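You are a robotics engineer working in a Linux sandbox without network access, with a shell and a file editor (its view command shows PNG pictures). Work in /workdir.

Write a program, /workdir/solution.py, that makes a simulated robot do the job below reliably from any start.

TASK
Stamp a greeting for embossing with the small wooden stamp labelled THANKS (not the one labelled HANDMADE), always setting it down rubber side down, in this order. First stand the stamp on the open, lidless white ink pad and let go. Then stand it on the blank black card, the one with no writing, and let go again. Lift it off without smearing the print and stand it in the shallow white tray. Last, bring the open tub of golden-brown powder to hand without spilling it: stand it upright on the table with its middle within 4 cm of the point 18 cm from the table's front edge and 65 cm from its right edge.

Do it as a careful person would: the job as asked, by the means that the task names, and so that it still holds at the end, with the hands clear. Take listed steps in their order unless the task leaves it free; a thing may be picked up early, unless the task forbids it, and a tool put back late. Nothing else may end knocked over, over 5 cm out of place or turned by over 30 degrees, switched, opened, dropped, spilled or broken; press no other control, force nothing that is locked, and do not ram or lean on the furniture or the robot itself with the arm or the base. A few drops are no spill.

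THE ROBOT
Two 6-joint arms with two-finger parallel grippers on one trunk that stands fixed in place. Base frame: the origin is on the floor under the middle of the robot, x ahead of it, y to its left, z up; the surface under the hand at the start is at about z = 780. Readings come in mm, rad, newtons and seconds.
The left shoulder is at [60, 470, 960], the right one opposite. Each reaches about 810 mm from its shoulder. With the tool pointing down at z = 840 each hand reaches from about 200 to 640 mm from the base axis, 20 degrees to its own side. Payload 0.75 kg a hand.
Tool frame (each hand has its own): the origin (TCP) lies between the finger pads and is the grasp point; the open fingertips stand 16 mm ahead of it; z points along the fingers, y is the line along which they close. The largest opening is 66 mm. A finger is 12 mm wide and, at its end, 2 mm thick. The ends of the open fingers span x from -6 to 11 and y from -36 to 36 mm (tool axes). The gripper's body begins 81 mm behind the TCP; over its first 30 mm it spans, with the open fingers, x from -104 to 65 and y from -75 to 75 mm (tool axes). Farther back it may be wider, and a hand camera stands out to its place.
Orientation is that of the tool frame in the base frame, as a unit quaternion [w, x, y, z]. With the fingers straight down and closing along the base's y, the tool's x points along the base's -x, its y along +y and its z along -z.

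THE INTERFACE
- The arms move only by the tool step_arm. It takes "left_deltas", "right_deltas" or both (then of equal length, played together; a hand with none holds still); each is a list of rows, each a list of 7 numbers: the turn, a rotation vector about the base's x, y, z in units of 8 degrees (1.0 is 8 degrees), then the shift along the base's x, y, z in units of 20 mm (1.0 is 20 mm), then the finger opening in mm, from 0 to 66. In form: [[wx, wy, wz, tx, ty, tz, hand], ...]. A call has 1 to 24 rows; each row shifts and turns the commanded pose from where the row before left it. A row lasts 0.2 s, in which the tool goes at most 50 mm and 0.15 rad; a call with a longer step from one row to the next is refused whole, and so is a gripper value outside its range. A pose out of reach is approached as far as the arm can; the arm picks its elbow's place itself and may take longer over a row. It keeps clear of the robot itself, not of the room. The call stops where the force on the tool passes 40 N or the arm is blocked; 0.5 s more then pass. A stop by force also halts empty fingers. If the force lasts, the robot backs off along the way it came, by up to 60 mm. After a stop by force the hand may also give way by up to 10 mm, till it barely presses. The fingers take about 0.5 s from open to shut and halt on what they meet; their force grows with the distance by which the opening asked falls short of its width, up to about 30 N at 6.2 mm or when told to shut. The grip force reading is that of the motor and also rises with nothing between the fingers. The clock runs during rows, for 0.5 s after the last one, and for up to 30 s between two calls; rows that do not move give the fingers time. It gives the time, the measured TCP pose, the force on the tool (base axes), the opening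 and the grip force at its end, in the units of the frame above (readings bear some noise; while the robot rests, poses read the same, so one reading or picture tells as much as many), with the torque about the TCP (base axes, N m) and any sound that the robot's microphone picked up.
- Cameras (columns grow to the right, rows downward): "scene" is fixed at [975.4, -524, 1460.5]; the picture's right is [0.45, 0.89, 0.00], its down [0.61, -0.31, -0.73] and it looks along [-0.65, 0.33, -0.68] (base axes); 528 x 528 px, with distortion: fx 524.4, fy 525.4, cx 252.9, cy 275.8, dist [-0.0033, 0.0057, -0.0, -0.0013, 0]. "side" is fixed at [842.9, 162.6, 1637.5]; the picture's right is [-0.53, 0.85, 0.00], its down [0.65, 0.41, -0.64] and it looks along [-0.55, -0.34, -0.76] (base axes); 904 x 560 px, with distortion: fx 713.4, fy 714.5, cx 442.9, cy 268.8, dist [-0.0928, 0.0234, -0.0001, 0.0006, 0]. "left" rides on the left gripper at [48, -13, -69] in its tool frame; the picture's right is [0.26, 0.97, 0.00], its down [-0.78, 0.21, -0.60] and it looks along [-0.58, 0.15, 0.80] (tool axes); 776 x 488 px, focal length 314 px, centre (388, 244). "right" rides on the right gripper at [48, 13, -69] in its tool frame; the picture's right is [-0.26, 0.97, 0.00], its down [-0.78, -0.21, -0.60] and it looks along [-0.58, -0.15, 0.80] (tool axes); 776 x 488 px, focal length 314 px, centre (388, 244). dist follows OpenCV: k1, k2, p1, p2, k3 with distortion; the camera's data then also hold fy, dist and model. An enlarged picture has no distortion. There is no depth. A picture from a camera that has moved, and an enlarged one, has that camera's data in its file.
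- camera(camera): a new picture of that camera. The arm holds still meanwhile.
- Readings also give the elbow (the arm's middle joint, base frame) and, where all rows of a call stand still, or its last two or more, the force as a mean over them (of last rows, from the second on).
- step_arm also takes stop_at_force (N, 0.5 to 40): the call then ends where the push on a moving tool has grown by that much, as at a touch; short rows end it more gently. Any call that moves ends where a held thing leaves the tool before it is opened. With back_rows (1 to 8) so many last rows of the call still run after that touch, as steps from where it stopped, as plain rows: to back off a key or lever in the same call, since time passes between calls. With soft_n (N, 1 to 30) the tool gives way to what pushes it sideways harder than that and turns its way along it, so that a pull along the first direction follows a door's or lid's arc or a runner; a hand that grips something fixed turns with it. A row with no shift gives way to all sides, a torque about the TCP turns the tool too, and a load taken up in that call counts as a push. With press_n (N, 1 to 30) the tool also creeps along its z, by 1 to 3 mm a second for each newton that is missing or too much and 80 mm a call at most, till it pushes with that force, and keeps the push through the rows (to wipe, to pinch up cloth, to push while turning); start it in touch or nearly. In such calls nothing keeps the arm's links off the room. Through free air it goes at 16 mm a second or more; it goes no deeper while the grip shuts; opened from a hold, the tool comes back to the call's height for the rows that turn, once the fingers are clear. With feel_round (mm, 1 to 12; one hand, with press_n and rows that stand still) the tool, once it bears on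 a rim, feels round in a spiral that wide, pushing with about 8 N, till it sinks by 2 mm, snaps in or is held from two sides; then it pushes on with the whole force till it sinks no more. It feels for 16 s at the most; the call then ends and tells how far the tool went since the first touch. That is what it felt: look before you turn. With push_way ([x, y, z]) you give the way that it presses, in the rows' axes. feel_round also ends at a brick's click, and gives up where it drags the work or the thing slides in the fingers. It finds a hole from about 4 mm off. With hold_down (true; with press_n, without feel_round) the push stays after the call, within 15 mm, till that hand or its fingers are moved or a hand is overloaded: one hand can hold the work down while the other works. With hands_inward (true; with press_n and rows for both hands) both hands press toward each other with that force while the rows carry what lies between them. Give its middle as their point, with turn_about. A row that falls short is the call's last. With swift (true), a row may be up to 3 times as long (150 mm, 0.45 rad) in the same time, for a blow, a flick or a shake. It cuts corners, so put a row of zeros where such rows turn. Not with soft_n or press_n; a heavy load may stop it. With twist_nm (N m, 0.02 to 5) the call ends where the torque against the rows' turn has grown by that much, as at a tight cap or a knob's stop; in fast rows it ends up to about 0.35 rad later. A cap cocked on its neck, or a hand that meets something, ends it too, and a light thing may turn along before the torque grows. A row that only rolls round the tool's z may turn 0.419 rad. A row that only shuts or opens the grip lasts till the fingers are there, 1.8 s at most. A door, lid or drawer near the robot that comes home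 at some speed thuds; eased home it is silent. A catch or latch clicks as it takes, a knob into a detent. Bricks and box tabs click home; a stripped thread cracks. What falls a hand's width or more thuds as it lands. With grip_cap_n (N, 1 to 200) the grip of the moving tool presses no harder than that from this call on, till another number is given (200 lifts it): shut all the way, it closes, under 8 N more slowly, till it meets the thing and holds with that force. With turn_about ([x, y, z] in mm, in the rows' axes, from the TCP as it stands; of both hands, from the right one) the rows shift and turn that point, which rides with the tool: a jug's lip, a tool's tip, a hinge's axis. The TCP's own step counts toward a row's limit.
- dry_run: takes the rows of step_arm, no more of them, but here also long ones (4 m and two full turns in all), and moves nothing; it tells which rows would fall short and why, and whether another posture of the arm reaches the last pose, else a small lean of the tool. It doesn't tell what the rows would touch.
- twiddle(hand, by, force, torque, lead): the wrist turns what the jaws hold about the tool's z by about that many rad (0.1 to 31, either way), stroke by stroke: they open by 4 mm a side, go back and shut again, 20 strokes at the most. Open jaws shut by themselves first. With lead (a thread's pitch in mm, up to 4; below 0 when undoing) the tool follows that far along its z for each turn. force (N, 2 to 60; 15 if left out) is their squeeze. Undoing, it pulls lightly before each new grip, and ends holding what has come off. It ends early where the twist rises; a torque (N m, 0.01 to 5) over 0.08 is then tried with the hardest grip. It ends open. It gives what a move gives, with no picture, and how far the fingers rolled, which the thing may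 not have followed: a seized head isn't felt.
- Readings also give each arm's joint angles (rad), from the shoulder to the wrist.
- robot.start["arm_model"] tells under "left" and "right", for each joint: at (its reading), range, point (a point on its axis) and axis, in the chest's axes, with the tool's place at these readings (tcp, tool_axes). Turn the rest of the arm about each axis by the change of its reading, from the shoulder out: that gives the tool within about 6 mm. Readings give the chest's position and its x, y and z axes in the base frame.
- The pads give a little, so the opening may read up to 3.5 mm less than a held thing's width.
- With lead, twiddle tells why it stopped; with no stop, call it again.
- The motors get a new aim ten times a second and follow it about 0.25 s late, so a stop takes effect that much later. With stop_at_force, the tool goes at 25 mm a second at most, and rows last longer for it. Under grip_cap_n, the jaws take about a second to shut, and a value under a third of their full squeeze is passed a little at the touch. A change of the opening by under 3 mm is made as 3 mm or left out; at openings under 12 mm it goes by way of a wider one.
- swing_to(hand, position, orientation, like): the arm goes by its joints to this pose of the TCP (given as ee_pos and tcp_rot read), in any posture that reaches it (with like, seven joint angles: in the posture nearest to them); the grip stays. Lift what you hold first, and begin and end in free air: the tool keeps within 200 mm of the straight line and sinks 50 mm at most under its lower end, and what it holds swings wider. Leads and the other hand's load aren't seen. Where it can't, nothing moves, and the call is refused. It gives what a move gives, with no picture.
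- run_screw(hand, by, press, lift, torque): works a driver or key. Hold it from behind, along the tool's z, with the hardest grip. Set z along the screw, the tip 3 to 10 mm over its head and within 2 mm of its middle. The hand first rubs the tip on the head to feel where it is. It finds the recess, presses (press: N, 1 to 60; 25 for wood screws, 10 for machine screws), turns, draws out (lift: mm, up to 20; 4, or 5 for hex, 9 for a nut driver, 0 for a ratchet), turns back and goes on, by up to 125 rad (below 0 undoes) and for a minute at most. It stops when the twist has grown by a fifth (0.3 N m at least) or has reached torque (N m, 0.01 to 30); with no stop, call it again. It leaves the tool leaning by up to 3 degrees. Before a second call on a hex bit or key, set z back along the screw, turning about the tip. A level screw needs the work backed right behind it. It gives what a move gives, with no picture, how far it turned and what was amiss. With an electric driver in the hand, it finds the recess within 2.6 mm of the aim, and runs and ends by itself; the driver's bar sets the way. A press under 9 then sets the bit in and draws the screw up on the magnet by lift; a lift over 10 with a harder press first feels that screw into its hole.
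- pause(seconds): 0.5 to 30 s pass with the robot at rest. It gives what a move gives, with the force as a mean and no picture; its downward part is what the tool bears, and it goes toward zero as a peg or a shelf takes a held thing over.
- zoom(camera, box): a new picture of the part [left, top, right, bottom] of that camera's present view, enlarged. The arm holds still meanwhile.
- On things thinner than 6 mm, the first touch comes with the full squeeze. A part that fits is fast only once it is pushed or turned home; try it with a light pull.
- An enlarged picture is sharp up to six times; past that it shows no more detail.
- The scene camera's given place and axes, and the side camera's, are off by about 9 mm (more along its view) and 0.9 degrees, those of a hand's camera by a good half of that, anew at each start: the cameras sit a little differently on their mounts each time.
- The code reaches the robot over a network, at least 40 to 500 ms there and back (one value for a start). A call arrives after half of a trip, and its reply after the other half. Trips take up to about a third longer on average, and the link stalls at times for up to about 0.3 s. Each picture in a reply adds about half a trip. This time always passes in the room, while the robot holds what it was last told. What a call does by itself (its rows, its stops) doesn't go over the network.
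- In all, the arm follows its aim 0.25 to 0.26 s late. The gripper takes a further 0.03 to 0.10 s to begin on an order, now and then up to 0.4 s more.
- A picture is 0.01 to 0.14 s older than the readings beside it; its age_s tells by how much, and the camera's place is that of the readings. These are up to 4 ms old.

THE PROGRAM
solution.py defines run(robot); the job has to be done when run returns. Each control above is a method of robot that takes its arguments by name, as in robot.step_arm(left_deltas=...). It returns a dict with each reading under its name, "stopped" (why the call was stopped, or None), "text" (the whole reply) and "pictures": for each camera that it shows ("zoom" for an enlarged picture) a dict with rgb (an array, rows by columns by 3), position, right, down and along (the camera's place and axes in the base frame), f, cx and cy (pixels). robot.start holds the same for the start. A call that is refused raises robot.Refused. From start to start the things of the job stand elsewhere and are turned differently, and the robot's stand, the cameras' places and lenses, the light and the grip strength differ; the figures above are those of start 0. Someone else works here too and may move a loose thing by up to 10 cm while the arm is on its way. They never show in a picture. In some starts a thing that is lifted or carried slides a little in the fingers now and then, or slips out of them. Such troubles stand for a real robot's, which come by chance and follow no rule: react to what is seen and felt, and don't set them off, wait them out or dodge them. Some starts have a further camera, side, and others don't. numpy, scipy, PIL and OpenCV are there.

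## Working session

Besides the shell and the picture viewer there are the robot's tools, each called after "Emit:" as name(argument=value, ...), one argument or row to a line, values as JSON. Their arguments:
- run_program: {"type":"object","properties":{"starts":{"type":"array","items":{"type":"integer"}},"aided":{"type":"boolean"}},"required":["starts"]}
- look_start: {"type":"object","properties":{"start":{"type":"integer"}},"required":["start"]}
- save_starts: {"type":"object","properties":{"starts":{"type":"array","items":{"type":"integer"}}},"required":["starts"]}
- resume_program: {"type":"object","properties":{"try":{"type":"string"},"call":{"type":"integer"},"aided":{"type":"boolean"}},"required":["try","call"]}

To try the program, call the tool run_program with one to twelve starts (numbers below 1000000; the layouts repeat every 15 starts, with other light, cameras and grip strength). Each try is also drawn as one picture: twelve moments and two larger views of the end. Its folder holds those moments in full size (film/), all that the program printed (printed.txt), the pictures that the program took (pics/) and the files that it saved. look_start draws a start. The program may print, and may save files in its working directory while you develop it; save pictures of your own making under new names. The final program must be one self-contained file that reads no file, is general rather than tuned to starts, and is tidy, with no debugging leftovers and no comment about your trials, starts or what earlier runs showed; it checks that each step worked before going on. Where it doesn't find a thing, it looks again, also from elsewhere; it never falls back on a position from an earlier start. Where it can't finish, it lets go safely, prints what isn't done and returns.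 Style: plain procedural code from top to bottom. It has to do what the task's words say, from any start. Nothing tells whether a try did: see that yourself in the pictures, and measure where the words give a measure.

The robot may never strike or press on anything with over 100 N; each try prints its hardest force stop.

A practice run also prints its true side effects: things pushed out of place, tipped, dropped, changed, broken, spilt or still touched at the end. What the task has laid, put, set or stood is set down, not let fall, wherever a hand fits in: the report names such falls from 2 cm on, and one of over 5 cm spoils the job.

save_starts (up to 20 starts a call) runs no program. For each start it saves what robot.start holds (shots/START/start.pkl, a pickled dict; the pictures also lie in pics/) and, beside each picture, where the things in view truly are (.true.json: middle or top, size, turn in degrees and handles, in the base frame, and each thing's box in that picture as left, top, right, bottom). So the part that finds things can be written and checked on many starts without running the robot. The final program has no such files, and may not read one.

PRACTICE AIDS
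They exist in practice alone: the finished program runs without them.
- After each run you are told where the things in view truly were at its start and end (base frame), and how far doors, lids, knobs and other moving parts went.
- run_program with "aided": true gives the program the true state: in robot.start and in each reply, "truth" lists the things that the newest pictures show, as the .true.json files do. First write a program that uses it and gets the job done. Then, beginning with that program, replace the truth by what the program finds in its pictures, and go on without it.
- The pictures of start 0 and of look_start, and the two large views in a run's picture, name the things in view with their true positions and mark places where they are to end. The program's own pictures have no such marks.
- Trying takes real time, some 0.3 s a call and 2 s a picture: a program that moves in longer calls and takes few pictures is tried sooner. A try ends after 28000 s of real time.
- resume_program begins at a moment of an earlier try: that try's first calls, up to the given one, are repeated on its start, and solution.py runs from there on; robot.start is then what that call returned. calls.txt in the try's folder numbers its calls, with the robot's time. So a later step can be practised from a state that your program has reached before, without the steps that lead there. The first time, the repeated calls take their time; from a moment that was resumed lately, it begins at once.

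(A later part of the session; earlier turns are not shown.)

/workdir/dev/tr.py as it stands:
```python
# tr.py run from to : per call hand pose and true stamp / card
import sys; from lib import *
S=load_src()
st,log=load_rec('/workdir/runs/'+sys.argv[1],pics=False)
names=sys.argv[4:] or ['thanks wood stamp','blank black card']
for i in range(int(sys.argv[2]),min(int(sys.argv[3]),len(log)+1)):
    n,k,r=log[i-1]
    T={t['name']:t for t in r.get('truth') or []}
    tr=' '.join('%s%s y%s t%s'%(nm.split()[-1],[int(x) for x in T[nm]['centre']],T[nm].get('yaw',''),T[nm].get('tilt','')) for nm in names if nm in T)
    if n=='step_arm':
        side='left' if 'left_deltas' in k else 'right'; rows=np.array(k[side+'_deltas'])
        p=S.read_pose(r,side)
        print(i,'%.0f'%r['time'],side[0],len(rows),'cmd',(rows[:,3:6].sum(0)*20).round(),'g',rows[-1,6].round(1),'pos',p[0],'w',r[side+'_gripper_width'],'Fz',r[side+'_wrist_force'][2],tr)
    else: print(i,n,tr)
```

```bash
cd /workdir; cut -c1-230 runs/034_start33/dbg.txt | head -90
```

```text
[42 t=79] right [-0.67 -0.41  0.15  4.92 -0.51 -1.11] [ 2.93 -0.77 -1.02] [ 4.81 -2.11  4.22]
[42 t=79] left [-0.46  0.29 -0.25  3.94  1.56  0.93] [-2.93  0.77 -1.15] [-8.46  0.22 -3.9 ]
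[42 t=79] find stamp False 0.988 (array([ 435.29, -287.11,  804.38]), np.float64(-18.77202505055303), np.float64(1.1686277828603184))
[42 t=79] find pad 0.951 1.0 [ 370. -168.  795.] 85.5
[42 t=79] find card 0.986 1.0 [448.  -62.  780.4] 93.5
[42 t=79] find tray 0.975 1.0 [382. 140. 801.] 5.5
[42 t=79] find tub 0.94 1.0 [ 694. -310.  822.] 75.0
[42 t=79] goal [ 472.76 -345.27  780.  ]
[42 t=79] plan pad 1.54 ('right', -19, 0, 50.0)
[47 t=119] label 0.993 [ 434.9  -286.34  805.37] -19.05 1.631
[47 t=119] centre [ 1.09  0.37 62.43] 0.002
[49 t=122] label 0.992 [ 435.37 -286.38  805.86] -19.068 0.977
[49 t=122] centre [-1.38  0.15 20.7 ] 0.622
[51 t=125] label 0.994 [ 435.05 -286.48  806.17] -19.131 0.647
[51 t=125] centre [-0.55 -0.27  1.19] 0.114
[57 t=133] slack 5
[57 t=133] poised -0.937 1.024
[58 t=137] light 27.7
[60 t=140] VAR 0
[60 t=140] # grasped 27.0 TRUE [436.0, -293.0, 801.0] -20.0 1
[61 t=140] label 0.991 [ 437.63 -285.55  814.53] -19.46 1.591
[61 t=140] slid [-0.04  0.73 -0.3 ] [-0.07 -0.69 -0.1 ] 27.0
[62 t=143] STOPPED stopped in row 4 (right hand): the held thing left the tool; the commanded pose is now the measured one
[62 t=143] # delivered False TRUE [446.0, -249.0, 794.0] -16.0 90
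[66 t=149] label 0.23 [ 446.87 -282.35  839.67] 3.649 3.355
[66 t=149] # released TRUE [446.0, -249.0, 794.0] -16.0 90
[69 t=153] find stamp False 0.739 (array([ 450.36, -255.34,  810.27]), np.float64(-81.76319477864217), np.float64(76.94990956632809))
[69 t=153] find stamp True 0.746 (array([ 404.72, -209.42,  832.93]), np.float64(-89.16307080036556), np.float64(67.59036513271352))
[71 t=162] find stamp False 0.755 (array([ 427.59, -249.83,  804.89]), np.float64(-17.229780993681107), np.float64(45.59957481499795))
[71 t=162] find stamp True 0.756 (array([ 429.38, -249.64,  801.14]), np.float64(-19.590391113659457), np.float64(45.09272253722529))
[73 t=172] find stamp False 0.739 (array([ 452.66, -255.81,  804.81]), np.float64(-70.54687324923806), np.float64(69.8711198534261))
[73 t=172] find stamp True 0.0 None
[75 t=180] find stamp False 0.0 None
[75 t=180] find stamp True 0.731 (array([ 387.65, -236.69,  807.47]), np.float64(-104.66278209558307), np.float64(99.27691092257199))
[77 t=186] find stamp False 0.746 (array([ 429.91, -215.9 ,  837.64]), np.float64(19.83646590705248), np.float64(56.27239927062921))
[77 t=186] find stamp True 0.74 (array([ 434.39, -217.71,  828.27]), np.float64(127.72804575230477), np.float64(61.63044590580074))
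[79 t=199] find stamp False 0.695 (array([ 551.29, -266.55,  806.56]), np.float64(-95.64369962616755), np.float64(6.242700167211358))
[79 t=199] find stamp True 0.728 (array([ 344.09, -239.93,  814.32]), np.float64(175.78271341804867), np.float64(97.01259987561164))
[81 t=206] find stamp False 0.716 (array([ 437.88, -219.34,  809.5 ]), np.float64(6.9252561212214925), np.float64(50.51223402578156))
[81 t=206] find stamp True 0.698 (array([ 439.35, -219.87,  806.91]), np.float64(148.868081563052), np.float64(44.74633479031267))
[83 t=219] find stamp False 0.0 None
[83 t=219] find stamp True 0.0 None
[85 t=224] find stamp False 0.698 (array([ 551.06, -137.9 ,  818.  ]), np.float64(-87.48205925062275), np.float64(14.850251615065844))
[85 t=224] find stamp True 0.702 (array([ 552.07, -137.85,  816.43]), np.float64(-143.46689512486782), np.float64(85.78654618417912))
[87 t=238] find stamp False 0.0 None
[87 t=238] find stamp True 0.595 (array([ 565.3 , -190.87,  813.73]), np.float64(-93.68887994050476), np.float64(38.26502869404023))
[128 t=317] find stamp False 0.727 (array([ 444.18, -223.52,  803.6 ]), np.float64(164.026279995227), np.float64(39.17092110555674))
[128 t=317] find stamp True 0.935 (array([ 450.89, -228.7 ,  794.64]), np.float64(-164.82426147177978), np.float64(91.0359308708924))
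[131 t=355] find pad 0.967 1.0 [ 370. -168.  795.] 86.0
[131 t=355] plan table 1.465 ('right', 74, 52, 66.0)
[134 t=363] centre [ 0.45 -1.11 61.66] 0.282
[135 t=365] centre [ 6.87 -1.74 15.92] -0.005
[136 t=367] centre [ 3.41  0.5  18.15] -0.163
[137 t=369] centre [ 0.44 -1.12  0.33] -0.093
[138 t=370] centre [-0.67  0.42  1.57] 0.016
[143 t=376] slack 4
[143 t=376] poised 1.581 1.877
[143 t=376] centre [-1.49  2.69  6.08] -0.079
[144 t=378] centre [-0.28  1.07  0.07] -0.083
[145 t=380] centre [-0.62  0.38  0.31] 0.007
[151 t=387] slack 5
[151 t=387] poised 1.331 2.455
[152 t=390] light 50.0
[154 t=393] VAR 0
[154 t=393] # grasped 49.0 TRUE [450.0, -247.0, 803.0] -17.0 89
[155 t=393] label 0.702 [ 455.02 -224.19  799.36] -139.943 106.249
[160 t=405] label 0.365 [ 446.27 -177.43  822.06] 7.635 28.188
[163 t=412] touch -0.428 short 0.27
[164 t=413] touch -0.718 short 3.981
[165 t=415] touch -2.772 short 5.926
[166 t=417] # delivered True TRUE [440.0, -257.0, 793.0] -1.0 1
[170 t=422] label 0.954 [ 442.7  -249.12  806.09] -0.322 0.613
[170 t=422] # released TRUE [440.0, -258.0, 793.0] -1.0 0
[173 t=429] find pad 0.968 1.0 [ 372. -168.  795.] 86.0
[173 t=429] plan pad 1.469 ('right', 0, 0, 50.0)
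[177 t=436] label 0.993 [ 442.03 -249.55  805.42] 0.089 1.727
[177 t=436] centre [ 4.37 -1.67 63.87] 0.446
[179 t=440] label 0.992 [ 442.36 -249.41  805.89] -0.048 0.988
[179 t=440] centre [-1.28  1.3  20.36] -0.172
[181 t=442] label 0.992 [ 442.13 -249.44  806.07] 0.009 0.764
[181 t=442] centre [0.17 0.42 2.25] -0.34
[186 t=449] slack 4
[186 t=449] poised -1.005 3.673
[187 t=449] label 0.992 [ 442.26 -249.45  805.95] 0.031 0.941
[187 t=449] centre [ 1.99 -1.73  8.03] -0.285
[189 t=452] label 0.993 [ 442.37 -249.54  806.21] 0.024 0.667
[189 t=452] centre [-1.29  1.08 -3.05] 0.223
[191 t=454] label 0.991 [ 442.13 -249.43  806.15] 0.037 0.693
[191 t=454] centre [-1.14  1.23 -0.26] 0.121
[193 t=457] label 0.992 [ 442.13 -249.57  806.05] 0.012 0.731
```

```bash
cd /workdir/dev; python3 tr.py 034_start33 56 100 'thanks wood stamp' | cut -c1-150; echo; python3 tr.py 034_start32 172 190 | cut -c1-190
```

```text
56 132 r 1 cmd [1. 0. 2.] g 50.0 pos [ 435.9 -294.4  802.1] w 50.0 Fz -6.2 stamp[433, -294, 793] y-20.0 t0
57 133 r 1 cmd [1. 0. 2.] g 50.0 pos [ 437.3 -293.7  805.1] w 50.0 Fz -4.5 stamp[433, -294, 793] y-20.0 t0
58 137 r 1 cmd [0. 0. 0.] g 0.0 pos [ 437.4 -293.9  805.6] w 27.7 Fz 0.0 stamp[433, -294, 793] y-20.0 t0
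59 138 r 4 cmd [3. 1. 9.] g 0.0 pos [ 438.7 -293.5  811.8] w 27.7 Fz -8.6 stamp[434, -294, 799] y-20.0 t1
60 140 r 1 cmd [0. 0. 0.] g 0.0 pos [ 439.5 -293.1  813.9] w 27.0 Fz -5.9 stamp[436, -293, 801] y-20.0 t1
61 camera stamp[436, -293, 801] y-20.0 t1
62 143 r 4 cmd [-0. -1. 33.] g 0.0 pos [ 438.3 -295.2  845.1] w 0.0 Fz -1.0 stamp[446, -249, 794] y-16.0 t90
63 144 r 1 cmd [0. 0. 0.] g 8.0 pos [ 438.4 -295.3  845.2] w 8.0 Fz -0.9 stamp[446, -249, 794] y-16.0 t90
64 146 r 1 cmd [0. 0. 0.] g 50.0 pos [ 438.4 -295.3  845.2] w 49.6 Fz -1.7 stamp[446, -249, 794] y-16.0 t90
65 149 r 8 cmd [ 1. -1. 58.] g 50.0 pos [ 437.3 -296.5  891.3] w 49.6 Fz -8.7 stamp[446, -249, 794] y-16.0 t90
66 camera stamp[446, -249, 794] y-16.0 t90
67 152 r 4 cmd [ 0.  6. 41.] g 50.0 pos [ 439.9 -288.6  947.2] w 49.6 Fz -3.8 stamp[446, -249, 794] y-16.0 t90
68 153 r 1 cmd [0. 0. 0.] g 66.0 pos [ 440.  -288.2  947. ] w 65.5 Fz -2.2 stamp[446, -249, 794] y-16.0 t90
69 camera stamp[446, -249, 794] y-16.0 t90
70 162 r 5 cmd [-81.   1.   9.] g 66.0 pos [ 362.5 -287.8  949. ] w 65.5 Fz 0.1 stamp[446, -249, 794] y-16.0 t90
71 camera stamp[446, -249, 794] y-16.0 t90
72 172 r 7 cmd [134.  -2. -11.] g 66.0 pos [ 493.  -287.9  943.3] w 65.5 Fz -4.4 stamp[446, -249, 794] y-16.0 t90
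73 camera stamp[446, -249, 794] y-16.0 t90
74 180 r 7 cmd [ -62. -112.   13.] g 66.0 pos [ 435.5 -400.2  948.1] w 65.5 Fz -2.3 stamp[446, -249, 794] y-16.0 t90
75 camera stamp[446, -249, 794] y-16.0 t90
76 186 r 10 cmd [-17. 222. -10.] g 66.0 pos [ 415.4 -184.   945.2] w 65.5 Fz -2.1 stamp[446, -249, 794] y-16.0 t90
77 camera stamp[446, -249, 794] y-16.0 t90
78 199 r 10 cmd [ -72. -222.    9.] g 66.0 pos [ 345.9 -400.   952.3] w 65.5 Fz -0.7 stamp[446, -249, 794] y-16.0 t90
79 camera stamp[446, -249, 794] y-16.0 t90
80 206 r 10 cmd [  6. 230. -10.] g 66.0 pos [ 348.3 -173.6  946.1] w 65.5 Fz -2.4 stamp[446, -249, 794] y-16.0 t90
81 camera stamp[446, -249, 794] y-16.0 t90
82 219 r 12 cmd [ 164. -233.   -0.] g 66.0 pos [ 509.7 -402.2  944.9] w 65.5 Fz -1.8 stamp[446, -249, 794] y-16.0 t90
83 camera stamp[446, -249, 794] y-16.0 t90
84 224 r 10 cmd [-21. 222.  -4.] g 66.0 pos [ 490.9 -185.7  939.6] w 65.5 Fz -1.3 stamp[446, -249, 794] y-16.0 t90
85 camera stamp[446, -249, 794] y-16.0 t90
86 238 r 7 cmd [  67. -118.   -1.] g 66.0 pos [ 558.6 -300.   938.5] w 65.5 Fz -3.6 stamp[446, -249, 794] y-16.0 t90
87 camera stamp[446, -249, 794] y-16.0 t90
88 242 r 1 cmd [0. 0. 0.] g 66.0 pos [ 559.5 -300.2  939.1] w 65.5 Fz -1.7 stamp[446, -249, 794] y-16.0 t90
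89 246 r 13 cmd [-261. -180.   86.] g 66.0 pos [ 302.9 -480.8 1023.2] w 65.5 Fz 1.2 stamp[446, -249, 794] y-16.0 t90
90 camera stamp[446, -249, 794] y-16.0 t90
91 250 r 9 cmd [  69. -156.   -6.] g 66.0 pos [ 366.4 -636.3 1020.3] w 65.5 Fz -4.6 stamp[446, -249, 794] y-16.0 t90
92 camera stamp[446, -249, 794] y-16.0 t90
93 253 r 8 cmd [ -55. -156.  -31.] g 66.0 pos [ 312.9 -792.4  988.3] w 65.5 Fz -4.4 stamp[446, -249, 794] y-16.0 t90
94 camera stamp[446, -249, 794] y-16.0 t90
95 257 r 10 cmd [ 63. 200. -84.] g 66.0 pos [ 375.3 -593.3  897.8] w 65.5 Fz -2.3 stamp[446, -249, 794] y-16.0 t90
96 camera stamp[446, -249, 794] y-16.0 t90
97 262 r 18 cmd [  3. 172. -28.] g 66.0 pos [ 380.9 -422.3  880.4] w 65.5 Fz 6.1 stamp[446, -249, 794] y-16.0 t90
98 camera stamp[446, -249, 794] y-16.0 t90
99 266 r 9 cmd [144.  27. 133.] g 66.0 pos [ 521.7 -394.9 1008.2] w 65.5 Fz -7.3 stamp[446, -249, 794] y-16.0 t90

172 234 l 1 cmd [ 0. -0.  2.] g 50.0 pos [ 399.3 -114.   815. ] w 50.0 Fz -6.9 stamp[402, -115, 794] y-77.0 t0 card[400, -119, 780] y t
173 235 l 1 cmd [ 0. -0.  2.] g 50.0 pos [ 400.7 -114.6  815.9] w 50.0 Fz -7.1 stamp[402, -115, 794] y-77.0 t0 card[400, -119, 780] y t
174 236 l 1 cmd [ 0. -0.  2.] g 50.0 pos [ 400.6 -115.1  816.9] w 50.0 Fz -7.0 stamp[402, -115, 794] y-77.0 t0 card[400, -119, 780] y t
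175 236 l 1 cmd [ 0. -0.  2.] g 50.0 pos [ 400.7 -115.   817.5] w 50.0 Fz -8.4 stamp[402, -115, 794] y-77.0 t0 card[400, -119, 780] y t
176 239 l 1 cmd [0. 0. 0.] g 0.0 pos [ 400.7 -115.4  820. ] w 27.7 Fz -0.2 stamp[402, -115, 794] y-77.0 t0 card[400, -119, 780] y t
177 241 l 4 cmd [ 1. -1.  9.] g 0.0 pos [ 402.5 -116.4  828.7] w 27.7 Fz -7.8 stamp[404, -117, 802] y-77.0 t1 card[400, -119, 780] y t
178 242 l 1 cmd [0. 0. 0.] g 0.0 pos [ 402.  -116.2  829.1] w 26.9 Fz -8.3 stamp[403, -117, 803] y-77.0 t1 card[400, -119, 780] y t
179 camera stamp[403, -117, 803] y-77.0 t1 card[400, -119, 780] y t
180 245 l 4 cmd [-2.  1. 20.] g 0.0 pos [ 400.6 -117.   847.1] w 0.0 Fz -0.4 stamp[404, -121, 794] y-80.0 t0 card[402, -123, 780] y t
181 246 l 1 cmd [0. 0. 0.] g 8.0 pos [ 400.7 -116.5  846.8] w 8.0 Fz -0.9 stamp[404, -121, 794] y-80.0 t0 card[402, -123, 780] y t
182 247 l 1 cmd [0. 0. 0.] g 50.0 pos [ 401.  -117.2  847.2] w 49.8 Fz -0.5 stamp[404, -121, 794] y-80.0 t0 card[402, -123, 780] y t
183 249 l 8 cmd [-4. 28. 49.] g 50.0 pos [396.2 -88.7 879.4] w 49.8 Fz -2.9 stamp[404, -121, 794] y-80.0 t0 card[402, -123, 780] y t
184 camera stamp[404, -121, 794] y-80.0 t0 card[402, -123, 780] y t
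185 252 l 11 cmd [-78. 233.  54.] g 50.0 pos [320.8 139.7 952.7] w 49.8 Fz -0.6 stamp[404, -121, 794] y-80.0 t0 card[402, -123, 780] y t
186 253 l 1 cmd [0. 0. 0.] g 66.0 pos [320.3 140.9 952.8] w 65.8 Fz 0.8 stamp[404, -121, 794] y-80.0 t0 card[402, -123, 780] y t
187 camera stamp[404, -121, 794] y-80.0 t0 card[402, -123, 780] y t
188 257 l 14 cmd [ 16. 280.  69.] g 66.0 pos [ 338.9  420.5 1029.3] w 65.8 Fz -1.2 stamp[404, -121, 794] y-80.0 t0 card[402, -123, 780] y t
189 261 r 17 cmd [  61.  403. -151.] g 66.0 pos [395.1 -81.2 874.9] w 65.9 Fz -1.5 stamp[404, -121, 794] y-80.0 t0 card[402, -123, 780] y t
```

```bash
cd /workdir; cp final_v2.py solution.py; python3 -m pyflakes solution.py; grep -c "dbg\|truth" solution.py; md5sum solution.py
```

```text
0
ea73a55347ab477d2375fa2514c02eed  solution.py
python3.13: No module named pyflakes
```

Emit:
run_program(
  starts=[120,121,122,123,124,125,126,127],
)

```text
start 120: the program ran to its end; ended at 320 s after 192 calls; force stops 0; side effects: none; picture: runs/035_start120/film.png
truly, at the start (base frame, mm): thanks wood stamp middle [398.0, -374.0, 793.0], turned -87.0 degrees; clear ink pad middle [306.0, -257.0, 787.0], turned -61.0 degrees; blank black card middle [400.0, -120.0, 780.0], its own corners [[365.0, -81.0, 780.0], [369.0, -163.0, 780.0], [435.0, -159.0, 780.0], [431.0, -77.0, 780.0]], 100% lying open; powder catch tray middle [332.0, 49.0, 791.0], turned -5.0 degrees; champagne powder tub middle [648.0, -350.0, 807.0], turned -72.0 degrees; table front strip top [375.0, -250.0, 780.0], turned -90.0 degrees; thank you stamp middle [600.0, 19.0, 788.0], turned -90.0 degrees; dandelion seed stamp middle [618.0, -44.0, 788.0], turned -90.0 degrees; love stamp middle [618.0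, 27.0, 788.0], turned -90.0 degrees; big dandelion stamp middle [629.0, -31.0, 788.0], turned -90.0 degrees; second dandelion stamp middle [630.0, -12.0, 788.0], turned -90.0 degrees; clear stamp sheet middle [658.0, 17.0, 786.0], turned -66.0 degrees; wish stamp middle [676.0, 51.0, 788.0], turned -90.0 degrees; blank cream card middle [565.0, 250.0, 780.0], its own corners [[535.0, 297.0, 780.0], [529.0, 207.0, 780.0], [595.0, 203.0, 780.0], [601.0, 293.0, 780.0]], 100% lying open
truly, at the end (base frame, mm): thanks wood stamp middle [333.0, 48.0, 797.0], turned 26.0 degrees; clear ink pad middle [307.0, -257.0, 787.0], turned -61.0 degrees; blank black card middle [400.0, -120.0, 780.0], its own corners [[366.0, -80.0, 780.0], [369.0, -162.0, 780.0], [435.0, -159.0, 780.0], [432.0, -77.0, 780.0]], 100% lying open; powder catch tray middle [333.0, 50.0, 791.0], turned -5.0 degrees; champagne powder tub middle [418.0, -403.0, 801.0], turned -72.0 degrees; table front strip top [375.0, -250.0, 780.0], turned -90.0 degrees; right clip middle [434.0, -453.0, 810.0], turned to 96.0 degrees (shut 0.0, open 95.0); left clip middle [402.0, -354.0, 816.0], turned to 62.0 degrees (shut 0.0, open 95.0); white gift tag middle [560.0, 475.0, 780.0], its own corners [[540.0, 505.0, 780.0], [533.0, 435.0, 780.0], [579.0, 431.0, 780.0], [585.0, 501.0, 780.0]], 100% lying open; kraft gift tag middle [560.0, 365.0, 780.0], its own corners [[535.0, 391.0, 780.0], [540.0, 321.0, 780.0], [586.0, 325.0, 780.0], [581.0, 395.0, 780.0]], 100% lying open; powder spoon middle [550.0, -635.0, 787.0], turned 82.0 degrees; blank cream card middle [565.0, 250.0, 780.0], its own corners [[535.0, 297.0, 780.0], [529.0, 207.0, 780.0], [595.0, 203.0, 780.0], [601.0, 293.0, 780.0]], 100% lying open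; handmade wood stamp middle [660.0, 450.0, 793.0], turned -98.0 degrees; heat tool switch middle [626.0, -754.0, 835.0], slid to 0.0 (shut 0.0, open 8.0); coral ink lid middle [670.0, 250.0, 793.0], turned -94.0 degrees
truly, parts that move: right clip turns from 0 (shut) to 95 (open) degrees: 96 at the start, 96 to 96 on the way, 96 at the end; left clip turns from 0 (shut) to 95 (open) degrees: 62 at the start, 62 to 62 on the way, 62 at the end; heat tool switch slides from 0 (shut) to 8 (open) mm: 0 at the start, 0 to 0 on the way, 0 at the end
All steps are done.

start 121: the program ran to its end; ended at 353 s after 228 calls; force stops 0; side effects: none; picture: runs/035_start121/film.png
truly, at the start (base frame, mm): thanks wood stamp middle [438.0, -215.0, 793.0], turned 27.0 degrees; clear ink pad middle [312.0, -153.0, 787.0], turned -86.0 degrees; blank black card middle [350.0, -20.0, 780.0], its own corners [[315.0, 19.0, 780.0], [319.0, -63.0, 780.0], [385.0, -59.0, 780.0], [381.0, 23.0, 780.0]], 100% lying open; powder catch tray middle [332.0, 186.0, 791.0], turned 155.0 degrees; champagne powder tub middle [547.0, -239.0, 807.0], turned 116.0 degrees; table front strip top [325.0, -150.0, 780.0], turned -90.0 degrees; right clip middle [524.0, -192.0, 816.0], turned to 96.0 degrees (shut 0.0, open 95.0); left clip middle [569.0, -285.0, 822.0], turned to 62.0 degrees (shut 0.0, open 95.0); powder spoon middle [500.0, -535.0, 787.0], turned 82.0 degrees; thank you stamp middle [550.0, 119.0, 788.0], turned -90.0 degrees; dandelion seed stamp middle [568.0, 56.0, 788.0], turned -90.0 degrees; love stamp middle [568.0, 127.0, 788.0], turned -90.0 degrees; big dandelion stamp middle [579.0, 69.0, 788.0], turned -90.0 degrees; second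 dandelion stamp middle [580.0, 88.0, 788.0], turned -90.0 degrees; clear stamp sheet middle [608.0, 117.0, 786.0], turned -66.0 degrees; puffball stamp middle [633.0, 82.0, 788.0], turned -90.0 degrees
truly, at the end (base frame, mm): thanks wood stamp middle [329.0, 186.0, 797.0], turned -55.0 degrees; clear ink pad middle [312.0, -153.0, 787.0], turned -86.0 degrees; blank black card middle [350.0, -20.0, 780.0], its own corners [[315.0, 20.0, 780.0], [319.0, -62.0, 780.0], [385.0, -59.0, 780.0], [381.0, 23.0, 780.0]], 100% lying open; powder catch tray middle [332.0, 186.0, 791.0], turned 155.0 degrees; champagne powder tub middle [390.0, -301.0, 801.0], turned 116.0 degrees; table front strip top [325.0, -150.0, 780.0], turned -90.0 degrees; left clip middle [412.0, -346.0, 816.0], turned to 62.0 degrees (shut 0.0, open 95.0); powder spoon middle [500.0, -535.0, 787.0], turned 82.0 degrees; right clip middle [367.0, -253.0, 810.0], turned to 96.0 degrees (shut 0.0, open 95.0); kraft gift tag middle [510.0, 465.0, 780.0], its own corners [[485.0, 491.0, 780.0], [490.0, 421.0, 780.0], [536.0, 425.0, 780.0], [531.0, 494.0, 780.0]], 100% lying open; blank cream card middle [515.0, 350.0, 780.0], its own corners [[485.0, 397.0, 780.0], [479.0, 307.0, 780.0], [545.0, 303.0, 780.0], [551.0, 392.0, 780.0]], 100% lying open; white gift tag middle [510.0, 575.0, 780.0], its own corners [[490.0, 605.0, 780.0], [484.0, 535.0, 780.0], [529.0, 531.0, 780.0], [535.0, 601.0, 780.0]], 100% lying open; heat tool switch middle [575.0, -654.0, 835.0], slid to 0.0 (shut 0.0, open 8.0); heat tool middle [575.0, -651.0, 805.0], turned -82.0 degrees; fine brush middle [485.0, -710.0, 785.0], turned -88.0 degrees; coral ink lid middle [620.0, 350.0, 793.0], turned -94.0 degrees
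truly, parts that move: right clip turns from 0 (shut) to 95 (open) degrees: 96 at the start, 96 to 96 on the way, 96 at the end; left clip turns from 0 (shut) to 95 (open) degrees: 62 at the start, 62 to 62 on the way, 62 at the end; heat tool switch slides from 0 (shut) to 8 (open) mm: 0 at the start, 0 to 0 on the way, 0 at the end
All steps are done.

start 122: the program ran to its end; ended at 393 s after 228 calls; force stops 0; side effects: none; picture: runs/035_start122/film.png
truly, at the start (base frame, mm): thanks wood stamp middle [408.0, -272.0, 793.0], turned -96.0 degrees; clear ink pad middle [285.0, -282.0, 787.0], turned -85.0 degrees; blank black card middle [400.0, -120.0, 780.0], its own corners [[365.0, -81.0, 780.0], [369.0, -163.0, 780.0], [435.0, -159.0, 780.0], [431.0, -77.0, 780.0]], 100% lying open; powder catch tray middle [329.0, 140.0, 791.0], turned 29.0 degrees; champagne powder tub middle [660.0, -341.0, 807.0], turned 36.0 degrees; table front strip top [375.0, -250.0, 780.0], turned -90.0 degrees; thank you stamp middle [600.0, 19.0, 788.0], turned -90.0 degrees; left clip middle [619.0, -370.0, 822.0], turned to 62.0 degrees (shut 0.0, open 95.0); love stamp middle [618.0, 27.0, 788.0], turned -90.0 degrees; big dandelion stamp middle [629.0, -31.0, 788.0], turned -90.0 degrees; second dandelion stamp middle [630.0, -12.0, 788.0], turned -90.0 degrees; hello stamp middle [639.0, 41.0, 788.0], turned -90.0 degrees; clear stamp sheet middle [658.0, 17.0, 786.0], turned -66.0 degrees; powder spoon middle [550.0, -635.0, 787.0], turned 82.0 degrees; puffball stamp middle [683.0, -18.0, 788.0], turned -90.0 degrees; blank cream card middle [565.0, 250.0, 780.0], its own corners [[535.0, 297.0, 780.0], [529.0, 207.0, 780.0], [595.0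, 203.0, 780.0], [601.0, 293.0, 780.0]], 100% lying open
truly, at the end (base frame, mm): thanks wood stamp middle [309.0, 115.0, 797.0], turned 29.0 degrees; clear ink pad middle [285.0, -282.0, 787.0], turned -85.0 degrees; blank black card middle [400.0, -119.0, 780.0], its own corners [[365.0, -79.0, 780.0], [368.0, -161.0, 780.0], [434.0, -158.0, 780.0], [431.0, -76.0, 780.0]], 100% lying open; powder catch tray middle [329.0, 140.0, 791.0], turned 29.0 degrees; champagne powder tub middle [422.0, -395.0, 801.0], turned 5.0 degrees; table front strip top [375.0, -250.0, 780.0], turned -90.0 degrees; left clip middle [371.0, -400.0, 816.0], turned to 62.0 degrees (shut 0.0, open 95.0); right clip middle [474.0, -390.0, 810.0], turned to 96.0 degrees (shut 0.0, open 95.0); white gift tag middle [560.0, 475.0, 780.0], its own corners [[540.0, 505.0, 780.0], [533.0, 435.0, 780.0], [579.0, 431.0, 780.0], [585.0, 501.0, 780.0]], 100% lying open; kraft gift tag middle [560.0, 365.0, 780.0], its own corners [[535.0, 391.0, 780.0], [540.0, 321.0, 780.0], [586.0, 325.0, 780.0], [581.0, 395.0, 780.0]], 100% lying open; powder spoon middle [550.0, -635.0, 787.0], turned 82.0 degrees; blank cream card middle [565.0, 250.0, 780.0], its own corners [[535.0, 297.0, 780.0], [529.0, 207.0, 780.0], [595.0, 203.0, 780.0], [601.0, 293.0, 780.0]], 100% lying open; handmade wood stamp middle [660.0, 450.0, 793.0], turned -98.0 degrees; coral ink lid middle [670.0, 250.0, 793.0], turned -94.0 degrees; heat tool switch middle [626.0, -754.0, 835.0], slid to 0.0 (shut 0.0, open 8.0); coral ink pad middle [670.0, 250.0, 787.0], turned -94.0 degrees
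truly, parts that move: left clip turns from 0 (shut) to 95 (open) degrees: 62 at the start, 62 to 62 on the way, 62 at the end; heat tool switch slides from 0 (shut) to 8 (open) mm: 0 at the start, 0 to 0 on the way, 0 at the end; right clip turns from 0 (shut) to 95 (open) degrees: 96 at the start, 96 to 96 on the way, 96 at the end
All steps are done.

start 123: the program ran to its end; ended at 357 s after 212 calls; force stops 0; side effects: none; picture: runs/035_start123/film.png
truly, at the start (base frame, mm): thanks wood stamp middle [433.0, -294.0, 793.0], turned -20.0 degrees; clear ink pad middle [371.0, -175.0, 787.0], turned -94.0 degrees; blank black card middle [450.0, -70.0, 780.0], its own corners [[415.0, -31.0, 780.0], [419.0, -113.0, 780.0], [485.0, -109.0, 780.0], [481.0, -27.0, 780.0]], 100% lying open; powder catch tray middle [386.0, 133.0, 791.0], turned -175.0 degrees; champagne powder tub middle [685.0, -322.0, 807.0], turned 163.0 degrees; table front strip top [425.0, -200.0, 780.0], turned -90.0 degrees; thank you stamp middle [650.0, 69.0, 788.0], turned -90.0 degrees; dandelion seed stamp middle [668.0, 6.0, 788.0], turned -90.0 degrees; love stamp middle [668.0, 77.0, 788.0], turned -90.0 degrees; big dandelion stamp middle [679.0, 19.0, 788.0], turned -90.0 degrees; second dandelion stamp middle [680.0, 38.0, 788.0], turned -90.0 degrees; right clip middle [635.0, -307.0, 816.0], turned to 96.0 degrees (shut 0.0, open 95.0); powder spoon middle [600.0, -585.0, 787.0], turned 82.0 degrees; clear stamp sheet middle [708.0, 67.0, 786.0], turned -66.0 degrees; small word stamp middle [715.0, 26.0, 788.0], turned -90.0 degrees; wish stamp middle [726.0, 101.0, 788.0], turned -90.0 degrees
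truly, at the end (base frame, mm): thanks wood stamp middle [359.0, 131.0, 797.0], turned 64.0 degrees; clear ink pad middle [371.0, -175.0, 787.0], turned -93.0 degrees; blank black card middle [450.0, -70.0, 780.0], its own corners [[415.0, -31.0, 780.0], [419.0, -113.0, 780.0], [485.0, -109.0, 780.0], [481.0, -27.0, 780.0]], 100% lying open; powder catch tray middle [386.0, 134.0, 791.0], turned -175.0 degrees; champagne powder tub middle [468.0, -354.0, 801.0], turned 133.0 degrees; table front strip top [425.0, -200.0, 780.0], turned -90.0 degrees; left clip middle [503.0, -391.0, 816.0], turned to 62.0 degrees (shut 0.0, open 95.0); right clip middle [433.0, -315.0, 810.0], turned to 96.0 degrees (shut 0.0, open 95.0); kraft gift tag middle [610.0, 415.0, 780.0], its own corners [[585.0, 441.0, 780.0], [590.0, 371.0, 780.0], [636.0, 375.0, 780.0], [631.0, 445.0, 780.0]], 100% lying open; powder spoon middle [600.0, -585.0, 787.0], turned 82.0 degrees; blank cream card middle [615.0, 300.0, 780.0], its own corners [[585.0, 347.0, 780.0], [579.0, 257.0, 780.0], [645.0, 253.0, 780.0], [651.0, 343.0, 780.0]], 100% lying open; handmade wood stamp middle [710.0, 500.0, 793.0], turned -98.0 degrees
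truly, parts that move: right clip turns from 0 (shut) to 95 (open) degrees: 96 at the start, 96 to 96 on the way, 96 at the end; heat tool switch slides from 0 (shut) to 8 (open) mm: 0 at the start, 0 to 0 on the way, 0 at the end; left clip turns from 0 (shut) to 95 (open) degrees: 62 at the start, 62 to 62 on the way, 62 at the end
All steps are done.

start 124: the program ran to its end; ended at 364 s after 263 calls; force stops 0; side effects: none; picture: runs/035_start124/film.png
truly, at the start (base frame, mm): thanks wood stamp middle [489.0, -222.0, 793.0], turned -13.0 degrees; clear ink pad middle [340.0, -116.0, 787.0], turned 66.0 degrees; blank black card middle [450.0, -70.0, 780.0], its own corners [[415.0, -31.0, 780.0], [419.0, -113.0, 780.0], [485.0, -109.0, 780.0], [481.0, -27.0, 780.0]], 100% lying open; powder catch tray middle [465.0, 160.0, 791.0], turned 68.0 degrees; champagne powder tub middle [689.0, -335.0, 807.0], turned 151.0 degrees; table front strip top [425.0, -200.0, 780.0], turned -90.0 degrees; right clip middle [643.0, -309.0, 816.0], turned to 96.0 degrees (shut 0.0, open 95.0); thank you stamp middle [650.0, 69.0, 788.0], turned -90.0 degrees; love stamp middle [668.0, 77.0, 788.0], turned -90.0 degrees; powder spoon middle [600.0, -585.0, 787.0], turned 82.0 degrees; big dandelion stamp middle [679.0, 19.0, 788.0], turned -90.0 degrees; left clip middle [733.0, -360.0, 822.0], turned to 62.0 degrees (shut 0.0, open 95.0); second dandelion stamp middle [680.0, 38.0, 788.0], turned -90.0 degrees; hello stamp middle [689.0, 91.0, 788.0], turned -90.0 degrees; clear stamp sheet middle [708.0, 67.0, 786.0], turned -66.0 degrees; puffball stamp middle [733.0, 32.0, 788.0], turned -90.0 degrees
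truly, at the end (base frame, mm): thanks wood stamp middle [463.0, 162.0, 797.0], turned -81.0 degrees; clear ink pad middle [340.0, -116.0, 787.0], turned 66.0 degrees; blank black card middle [450.0, -70.0, 780.0], its own corners [[415.0, -31.0, 780.0], [419.0, -112.0, 780.0], [485.0, -109.0, 780.0], [481.0, -27.0, 780.0]], 100% lying open; powder catch tray middle [465.0, 160.0, 791.0], turned 68.0 degrees; champagne powder tub middle [469.0, -349.0, 801.0], turned 120.0 degrees; table front strip top [425.0, -200.0, 780.0], turned -90.0 degrees; left clip middle [495.0, -392.0, 816.0], turned to 62.0 degrees (shut 0.0, open 95.0); right clip middle [443.0, -303.0, 810.0], turned to 96.0 degrees (shut 0.0, open 95.0); kraft gift tag middle [610.0, 415.0, 780.0], its own corners [[585.0, 441.0, 780.0], [590.0, 371.0, 780.0], [636.0, 375.0, 780.0], [631.0, 444.0, 780.0]], 100% lying open; powder spoon middle [600.0, -585.0, 787.0], turned 82.0 degrees; white gift tag middle [610.0, 525.0, 780.0], its own corners [[590.0, 555.0, 780.0], [584.0, 485.0, 780.0], [629.0, 481.0, 780.0], [635.0, 551.0, 780.0]], 100% lying open; blank cream card middle [615.0, 300.0, 780.0], its own corners [[585.0, 347.0, 780.0], [579.0, 257.0, 780.0], [645.0, 253.0, 780.0], [651.0, 342.0, 780.0]], 100% lying open
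truly, parts that move: right clip turns from 0 (shut) to 95 (open) degrees: 96 at the start, 96 to 96 on the way, 96 at the end; left clip turns from 0 (shut) to 95 (open) degrees: 62 at the start, 62 to 62 on the way, 62 at the end; heat tool switch slides from 0 (shut) to 8 (open) mm: 0 at the start, 0 to 0 on the way, 0 at the end
All steps are done.

start 125: the program ran to its end; ended at 333 s after 205 calls; force stops 0; side effects: none; picture: runs/035_start125/film.png
truly, at the start (base frame, mm): thanks wood stamp middle [494.0, -236.0, 793.0], turned -15.0 degrees; clear ink pad middle [289.0, -323.0, 787.0], turned 179.0 degrees; blank black card middle [400.0, -120.0, 780.0], its own corners [[365.0, -81.0, 780.0], [369.0, -163.0, 780.0], [435.0, -159.0, 780.0], [431.0, -77.0, 780.0]], 100% lying open; powder catch tray middle [314.0, 30.0, 791.0], turned -101.0 degrees; champagne powder tub middle [667.0, -381.0, 807.0], turned 71.0 degrees; table front strip top [375.0, -250.0, 780.0], turned -90.0 degrees; powder spoon middle [550.0, -635.0, 787.0], turned 82.0 degrees; thank you stamp middle [600.0, 19.0, 788.0], turned -90.0 degrees; love stamp middle [618.0, 27.0, 788.0], turned -90.0 degrees; left clip middle [651.0, -429.0, 822.0], turned to 62.0 degrees (shut 0.0, open 95.0); big dandelion stamp middle [629.0, -31.0, 788.0], turned -90.0 degrees; second dandelion stamp middle [630.0, -12.0, 788.0], turned -90.0 degrees; hello stamp middle [639.0, 41.0, 788.0], turned -90.0 degrees; clear stamp sheet middle [658.0, 17.0, 786.0], turned -66.0 degrees; wish stamp middle [676.0, 51.0, 788.0], turned -90.0 degrees; right clip middle [684.0, -331.0, 816.0], turned to 96.0 degrees (shut 0.0, open 95.0)
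truly, at the end (base frame, mm): thanks wood stamp middle [310.0, 3.0, 797.0], turned -12.0 degrees; clear ink pad middle [289.0, -323.0, 787.0], turned 179.0 degrees; blank black card middle [400.0, -120.0, 780.0], its own corners [[365.0, -81.0, 780.0], [369.0, -163.0, 780.0], [435.0, -159.0, 780.0], [431.0, -78.0, 780.0]], 100% lying open; powder catch tray middle [314.0, 30.0, 791.0], turned -101.0 degrees; champagne powder tub middle [419.0, -399.0, 801.0], turned 71.0 degrees; table front strip top [375.0, -250.0, 780.0], turned -90.0 degrees; left clip middle [403.0, -447.0, 816.0], turned to 62.0 degrees (shut 0.0, open 95.0); right clip middle [436.0, -349.0, 810.0], turned to 96.0 degrees (shut 0.0, open 95.0); white gift tag middle [560.0, 475.0, 780.0], its own corners [[540.0, 505.0, 780.0], [533.0, 435.0, 780.0], [579.0, 431.0, 780.0], [585.0, 501.0, 780.0]], 100% lying open; kraft gift tag middle [560.0, 365.0, 780.0], its own corners [[535.0, 391.0, 780.0], [540.0, 321.0, 780.0], [586.0, 325.0, 780.0], [581.0, 395.0, 780.0]], 100% lying open; powder spoon middle [550.0, -635.0, 787.0], turned 82.0 degrees; blank cream card middle [565.0, 250.0, 780.0], its own corners [[535.0, 297.0, 780.0], [529.0, 207.0, 780.0], [595.0, 203.0, 780.0], [601.0, 293.0, 780.0]], 100% lying open; heat tool switch middle [626.0, -754.0, 835.0], slid to 0.0 (shut 0.0, open 8.0); coral ink lid middle [670.0, 250.0, 793.0], turned -94.0 degrees
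truly, parts that move: left clip turns from 0 (shut) to 95 (open) degrees: 62 at the start, 62 to 62 on the way, 62 at the end; right clip turns from 0 (shut) to 95 (open) degrees: 96 at the start, 96 to 96 on the way, 96 at the end; heat tool switch slides from 0 (shut) to 8 (open) mm: 0 at the start, 0 to 0 on the way, 0 at the end
All steps are done.

start 126: the program ran to its end; ended at 313 s after 223 calls; force stops 0; side effects: none; picture: runs/035_start126/film.png
truly, at the start (base frame, mm): thanks wood stamp middle [418.0, -335.0, 793.0], turned -12.0 degrees; clear ink pad middle [273.0, -234.0, 787.0], turned -179.0 degrees; blank black card middle [350.0, -70.0, 780.0], its own corners [[315.0, -31.0, 780.0], [319.0, -113.0, 780.0], [385.0, -109.0, 780.0], [381.0, -27.0, 780.0]], 100% lying open; powder catch tray middle [373.0, 109.0, 791.0], turned 72.0 degrees; champagne powder tub middle [630.0, -327.0, 807.0], turned -17.0 degrees; table front strip top [325.0, -200.0, 780.0], turned -90.0 degrees; thank you stamp middle [550.0, 69.0, 788.0], turned -90.0 degrees; love stamp middle [568.0, 77.0, 788.0], turned -90.0 degrees; big dandelion stamp middle [579.0, 19.0, 788.0], turned -90.0 degrees; second dandelion stamp middle [580.0, 38.0, 788.0], turned -90.0 degrees; clear stamp sheet middle [608.0, 67.0, 786.0], turned -66.0 degrees; left clip middle [581.0, -312.0, 822.0], turned to 62.0 degrees (shut 0.0, open 95.0); wish stamp middle [626.0, 101.0, 788.0], turned -90.0 degrees; sage ink lid middle [620.0, 185.0, 793.0], turned -85.0 degrees; sage ink pad middle [620.0, 185.0, 787.0], turned -85.0 degrees; blank cream card middle [515.0, 300.0, 780.0], its own corners [[485.0, 347.0, 780.0], [479.0, 257.0, 780.0], [545.0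, 253.0, 780.0], [551.0, 343.0, 780.0]], 100% lying open
truly, at the end (base frame, mm): thanks wood stamp middle [374.0, 107.0, 797.0], turned -78.0 degrees; clear ink pad middle [273.0, -234.0, 787.0], turned -179.0 degrees; blank black card middle [350.0, -69.0, 780.0], its own corners [[315.0, -30.0, 780.0], [319.0, -112.0, 780.0], [385.0, -109.0, 780.0], [381.0, -27.0, 780.0]], 100% lying open; powder catch tray middle [373.0, 109.0, 791.0], turned 72.0 degrees; champagne powder tub middle [361.0, -349.0, 801.0], turned -62.0 degrees; table front strip top [325.0, -200.0, 780.0], turned -90.0 degrees; right clip middle [386.0, -395.0, 810.0], turned to 96.0 degrees (shut 0.0, open 95.0); left clip middle [337.0, -304.0, 816.0], turned to 62.0 degrees (shut 0.0, open 95.0); powder spoon middle [500.0, -585.0, 787.0], turned 82.0 degrees; kraft gift tag middle [510.0, 415.0, 780.0], its own corners [[485.0, 441.0, 780.0], [490.0, 371.0, 780.0], [536.0, 375.0, 780.0], [531.0, 445.0, 780.0]], 100% lying open; white gift tag middle [510.0, 525.0, 780.0], its own corners [[490.0, 555.0, 780.0], [483.0, 485.0, 780.0], [529.0, 481.0, 780.0], [535.0, 551.0, 780.0]], 100% lying open; blank cream card middle [515.0, 300.0, 780.0], its own corners [[485.0, 347.0, 780.0], [479.0, 257.0, 780.0], [545.0, 253.0, 780.0], [551.0, 343.0, 780.0]], 100% lying open; handmade wood stamp middle [610.0, 500.0, 793.0], turned -98.0 degrees; heat tool switch middle [576.0, -704.0, 835.0], slid to 0.0 (shut 0.0, open 8.0); coral ink lid middle [620.0, 300.0, 793.0], turned -94.0 degrees; coral ink pad middle [620.0, 300.0, 787.0], turned -94.0 degrees
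truly, parts that move: left clip turns from 0 (shut) to 95 (open) degrees: 62 at the start, 62 to 62 on the way, 62 at the end; right clip turns from 0 (shut) to 95 (open) degrees: 96 at the start, 96 to 96 on the way, 96 at the end; heat tool switch slides from 0 (shut) to 8 (open) mm: 0 at the start, 0 to 0 on the way, 0 at the end
All steps are done.

start 127: the program ran to its end; ended at 290 s after 207 calls; force stops 0; side effects: none; picture: runs/035_start127/film.png
truly, at the start (base frame, mm): thanks wood stamp middle [487.0, -324.0, 793.0], turned -13.0 degrees; clear ink pad middle [294.0, -235.0, 787.0], turned 24.0 degrees; blank black card middle [400.0, -120.0, 780.0], its own corners [[365.0, -81.0, 780.0], [369.0, -163.0, 780.0], [435.0, -159.0, 780.0], [431.0, -77.0, 780.0]], 100% lying open; powder catch tray middle [451.0, 66.0, 791.0], turned 73.0 degrees; champagne powder tub middle [623.0, -339.0, 807.0], turned 111.0 degrees; table front strip top [375.0, -250.0, 780.0], turned -90.0 degrees; thank you stamp middle [600.0, 19.0, 788.0], turned -90.0 degrees; right clip middle [604.0, -290.0, 816.0], turned to 96.0 degrees (shut 0.0, open 95.0); love stamp middle [618.0, 27.0, 788.0], turned -90.0 degrees; big dandelion stamp middle [629.0, -31.0, 788.0], turned -90.0 degrees; second dandelion stamp middle [630.0, -12.0, 788.0], turned -90.0 degrees; left clip middle [641.0, -386.0, 822.0], turned to 62.0 degrees (shut 0.0, open 95.0); hello stamp middle [639.0, 41.0, 788.0], turned -90.0 degrees; clear stamp sheet middle [658.0, 17.0, 786.0], turned -66.0 degrees; wish stamp middle [676.0, 51.0, 788.0], turned -90.0 degrees; blank cream card middle [565.0, 250.0, 780.0], its own corners [[535.0, 297.0, 780.0], [529.0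, 207.0, 780.0], [595.0, 203.0, 780.0], [601.0, 293.0, 780.0]], 100% lying open
truly, at the end (base frame, mm): thanks wood stamp middle [431.0, 42.0, 797.0], turned 74.0 degrees; clear ink pad middle [294.0, -234.0, 787.0], turned 24.0 degrees; blank black card middle [400.0, -119.0, 780.0], its own corners [[365.0, -80.0, 780.0], [369.0, -162.0, 780.0], [435.0, -159.0, 780.0], [430.0, -77.0, 780.0]], 100% lying open; powder catch tray middle [451.0, 66.0, 791.0], turned 73.0 degrees; champagne powder tub middle [419.0, -396.0, 801.0], turned 111.0 degrees; table front strip top [375.0, -250.0, 780.0], turned -90.0 degrees; left clip middle [437.0, -443.0, 816.0], turned to 62.0 degrees (shut 0.0, open 95.0); right clip middle [400.0, -347.0, 810.0], turned to 96.0 degrees (shut 0.0, open 95.0); white gift tag middle [560.0, 475.0, 780.0], its own corners [[540.0, 505.0, 780.0], [533.0, 435.0, 780.0], [579.0, 431.0, 780.0], [585.0, 501.0, 780.0]], 100% lying open; kraft gift tag middle [560.0, 365.0, 780.0], its own corners [[535.0, 391.0, 780.0], [540.0, 321.0, 780.0], [586.0, 325.0, 780.0], [581.0, 395.0, 780.0]], 100% lying open; powder spoon middle [550.0, -635.0, 787.0], turned 82.0 degrees; blank cream card middle [565.0, 250.0, 780.0], its own corners [[535.0, 297.0, 780.0], [529.0, 207.0, 780.0], [595.0, 203.0, 780.0], [601.0, 293.0, 780.0]], 100% lying open; handmade wood stamp middle [660.0, 450.0, 793.0], turned -98.0 degrees; heat tool switch middle [626.0, -754.0, 835.0], slid to 0.0 (shut 0.0, open 8.0); coral ink lid middle [670.0, 250.0, 793.0], turned -94.0 degrees
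truly, parts that move: right clip turns from 0 (shut) to 95 (open) degrees: 96 at the start, 96 to 96 on the way, 96 at the end; left clip turns from 0 (shut) to 95 (open) degrees: 62 at the start, 62 to 62 on the way, 62 at the end; heat tool switch slides from 0 (shut) to 8 (open) mm: 0 at the start, 0 to 0 on the way, 0 at the end
All steps are done.
```

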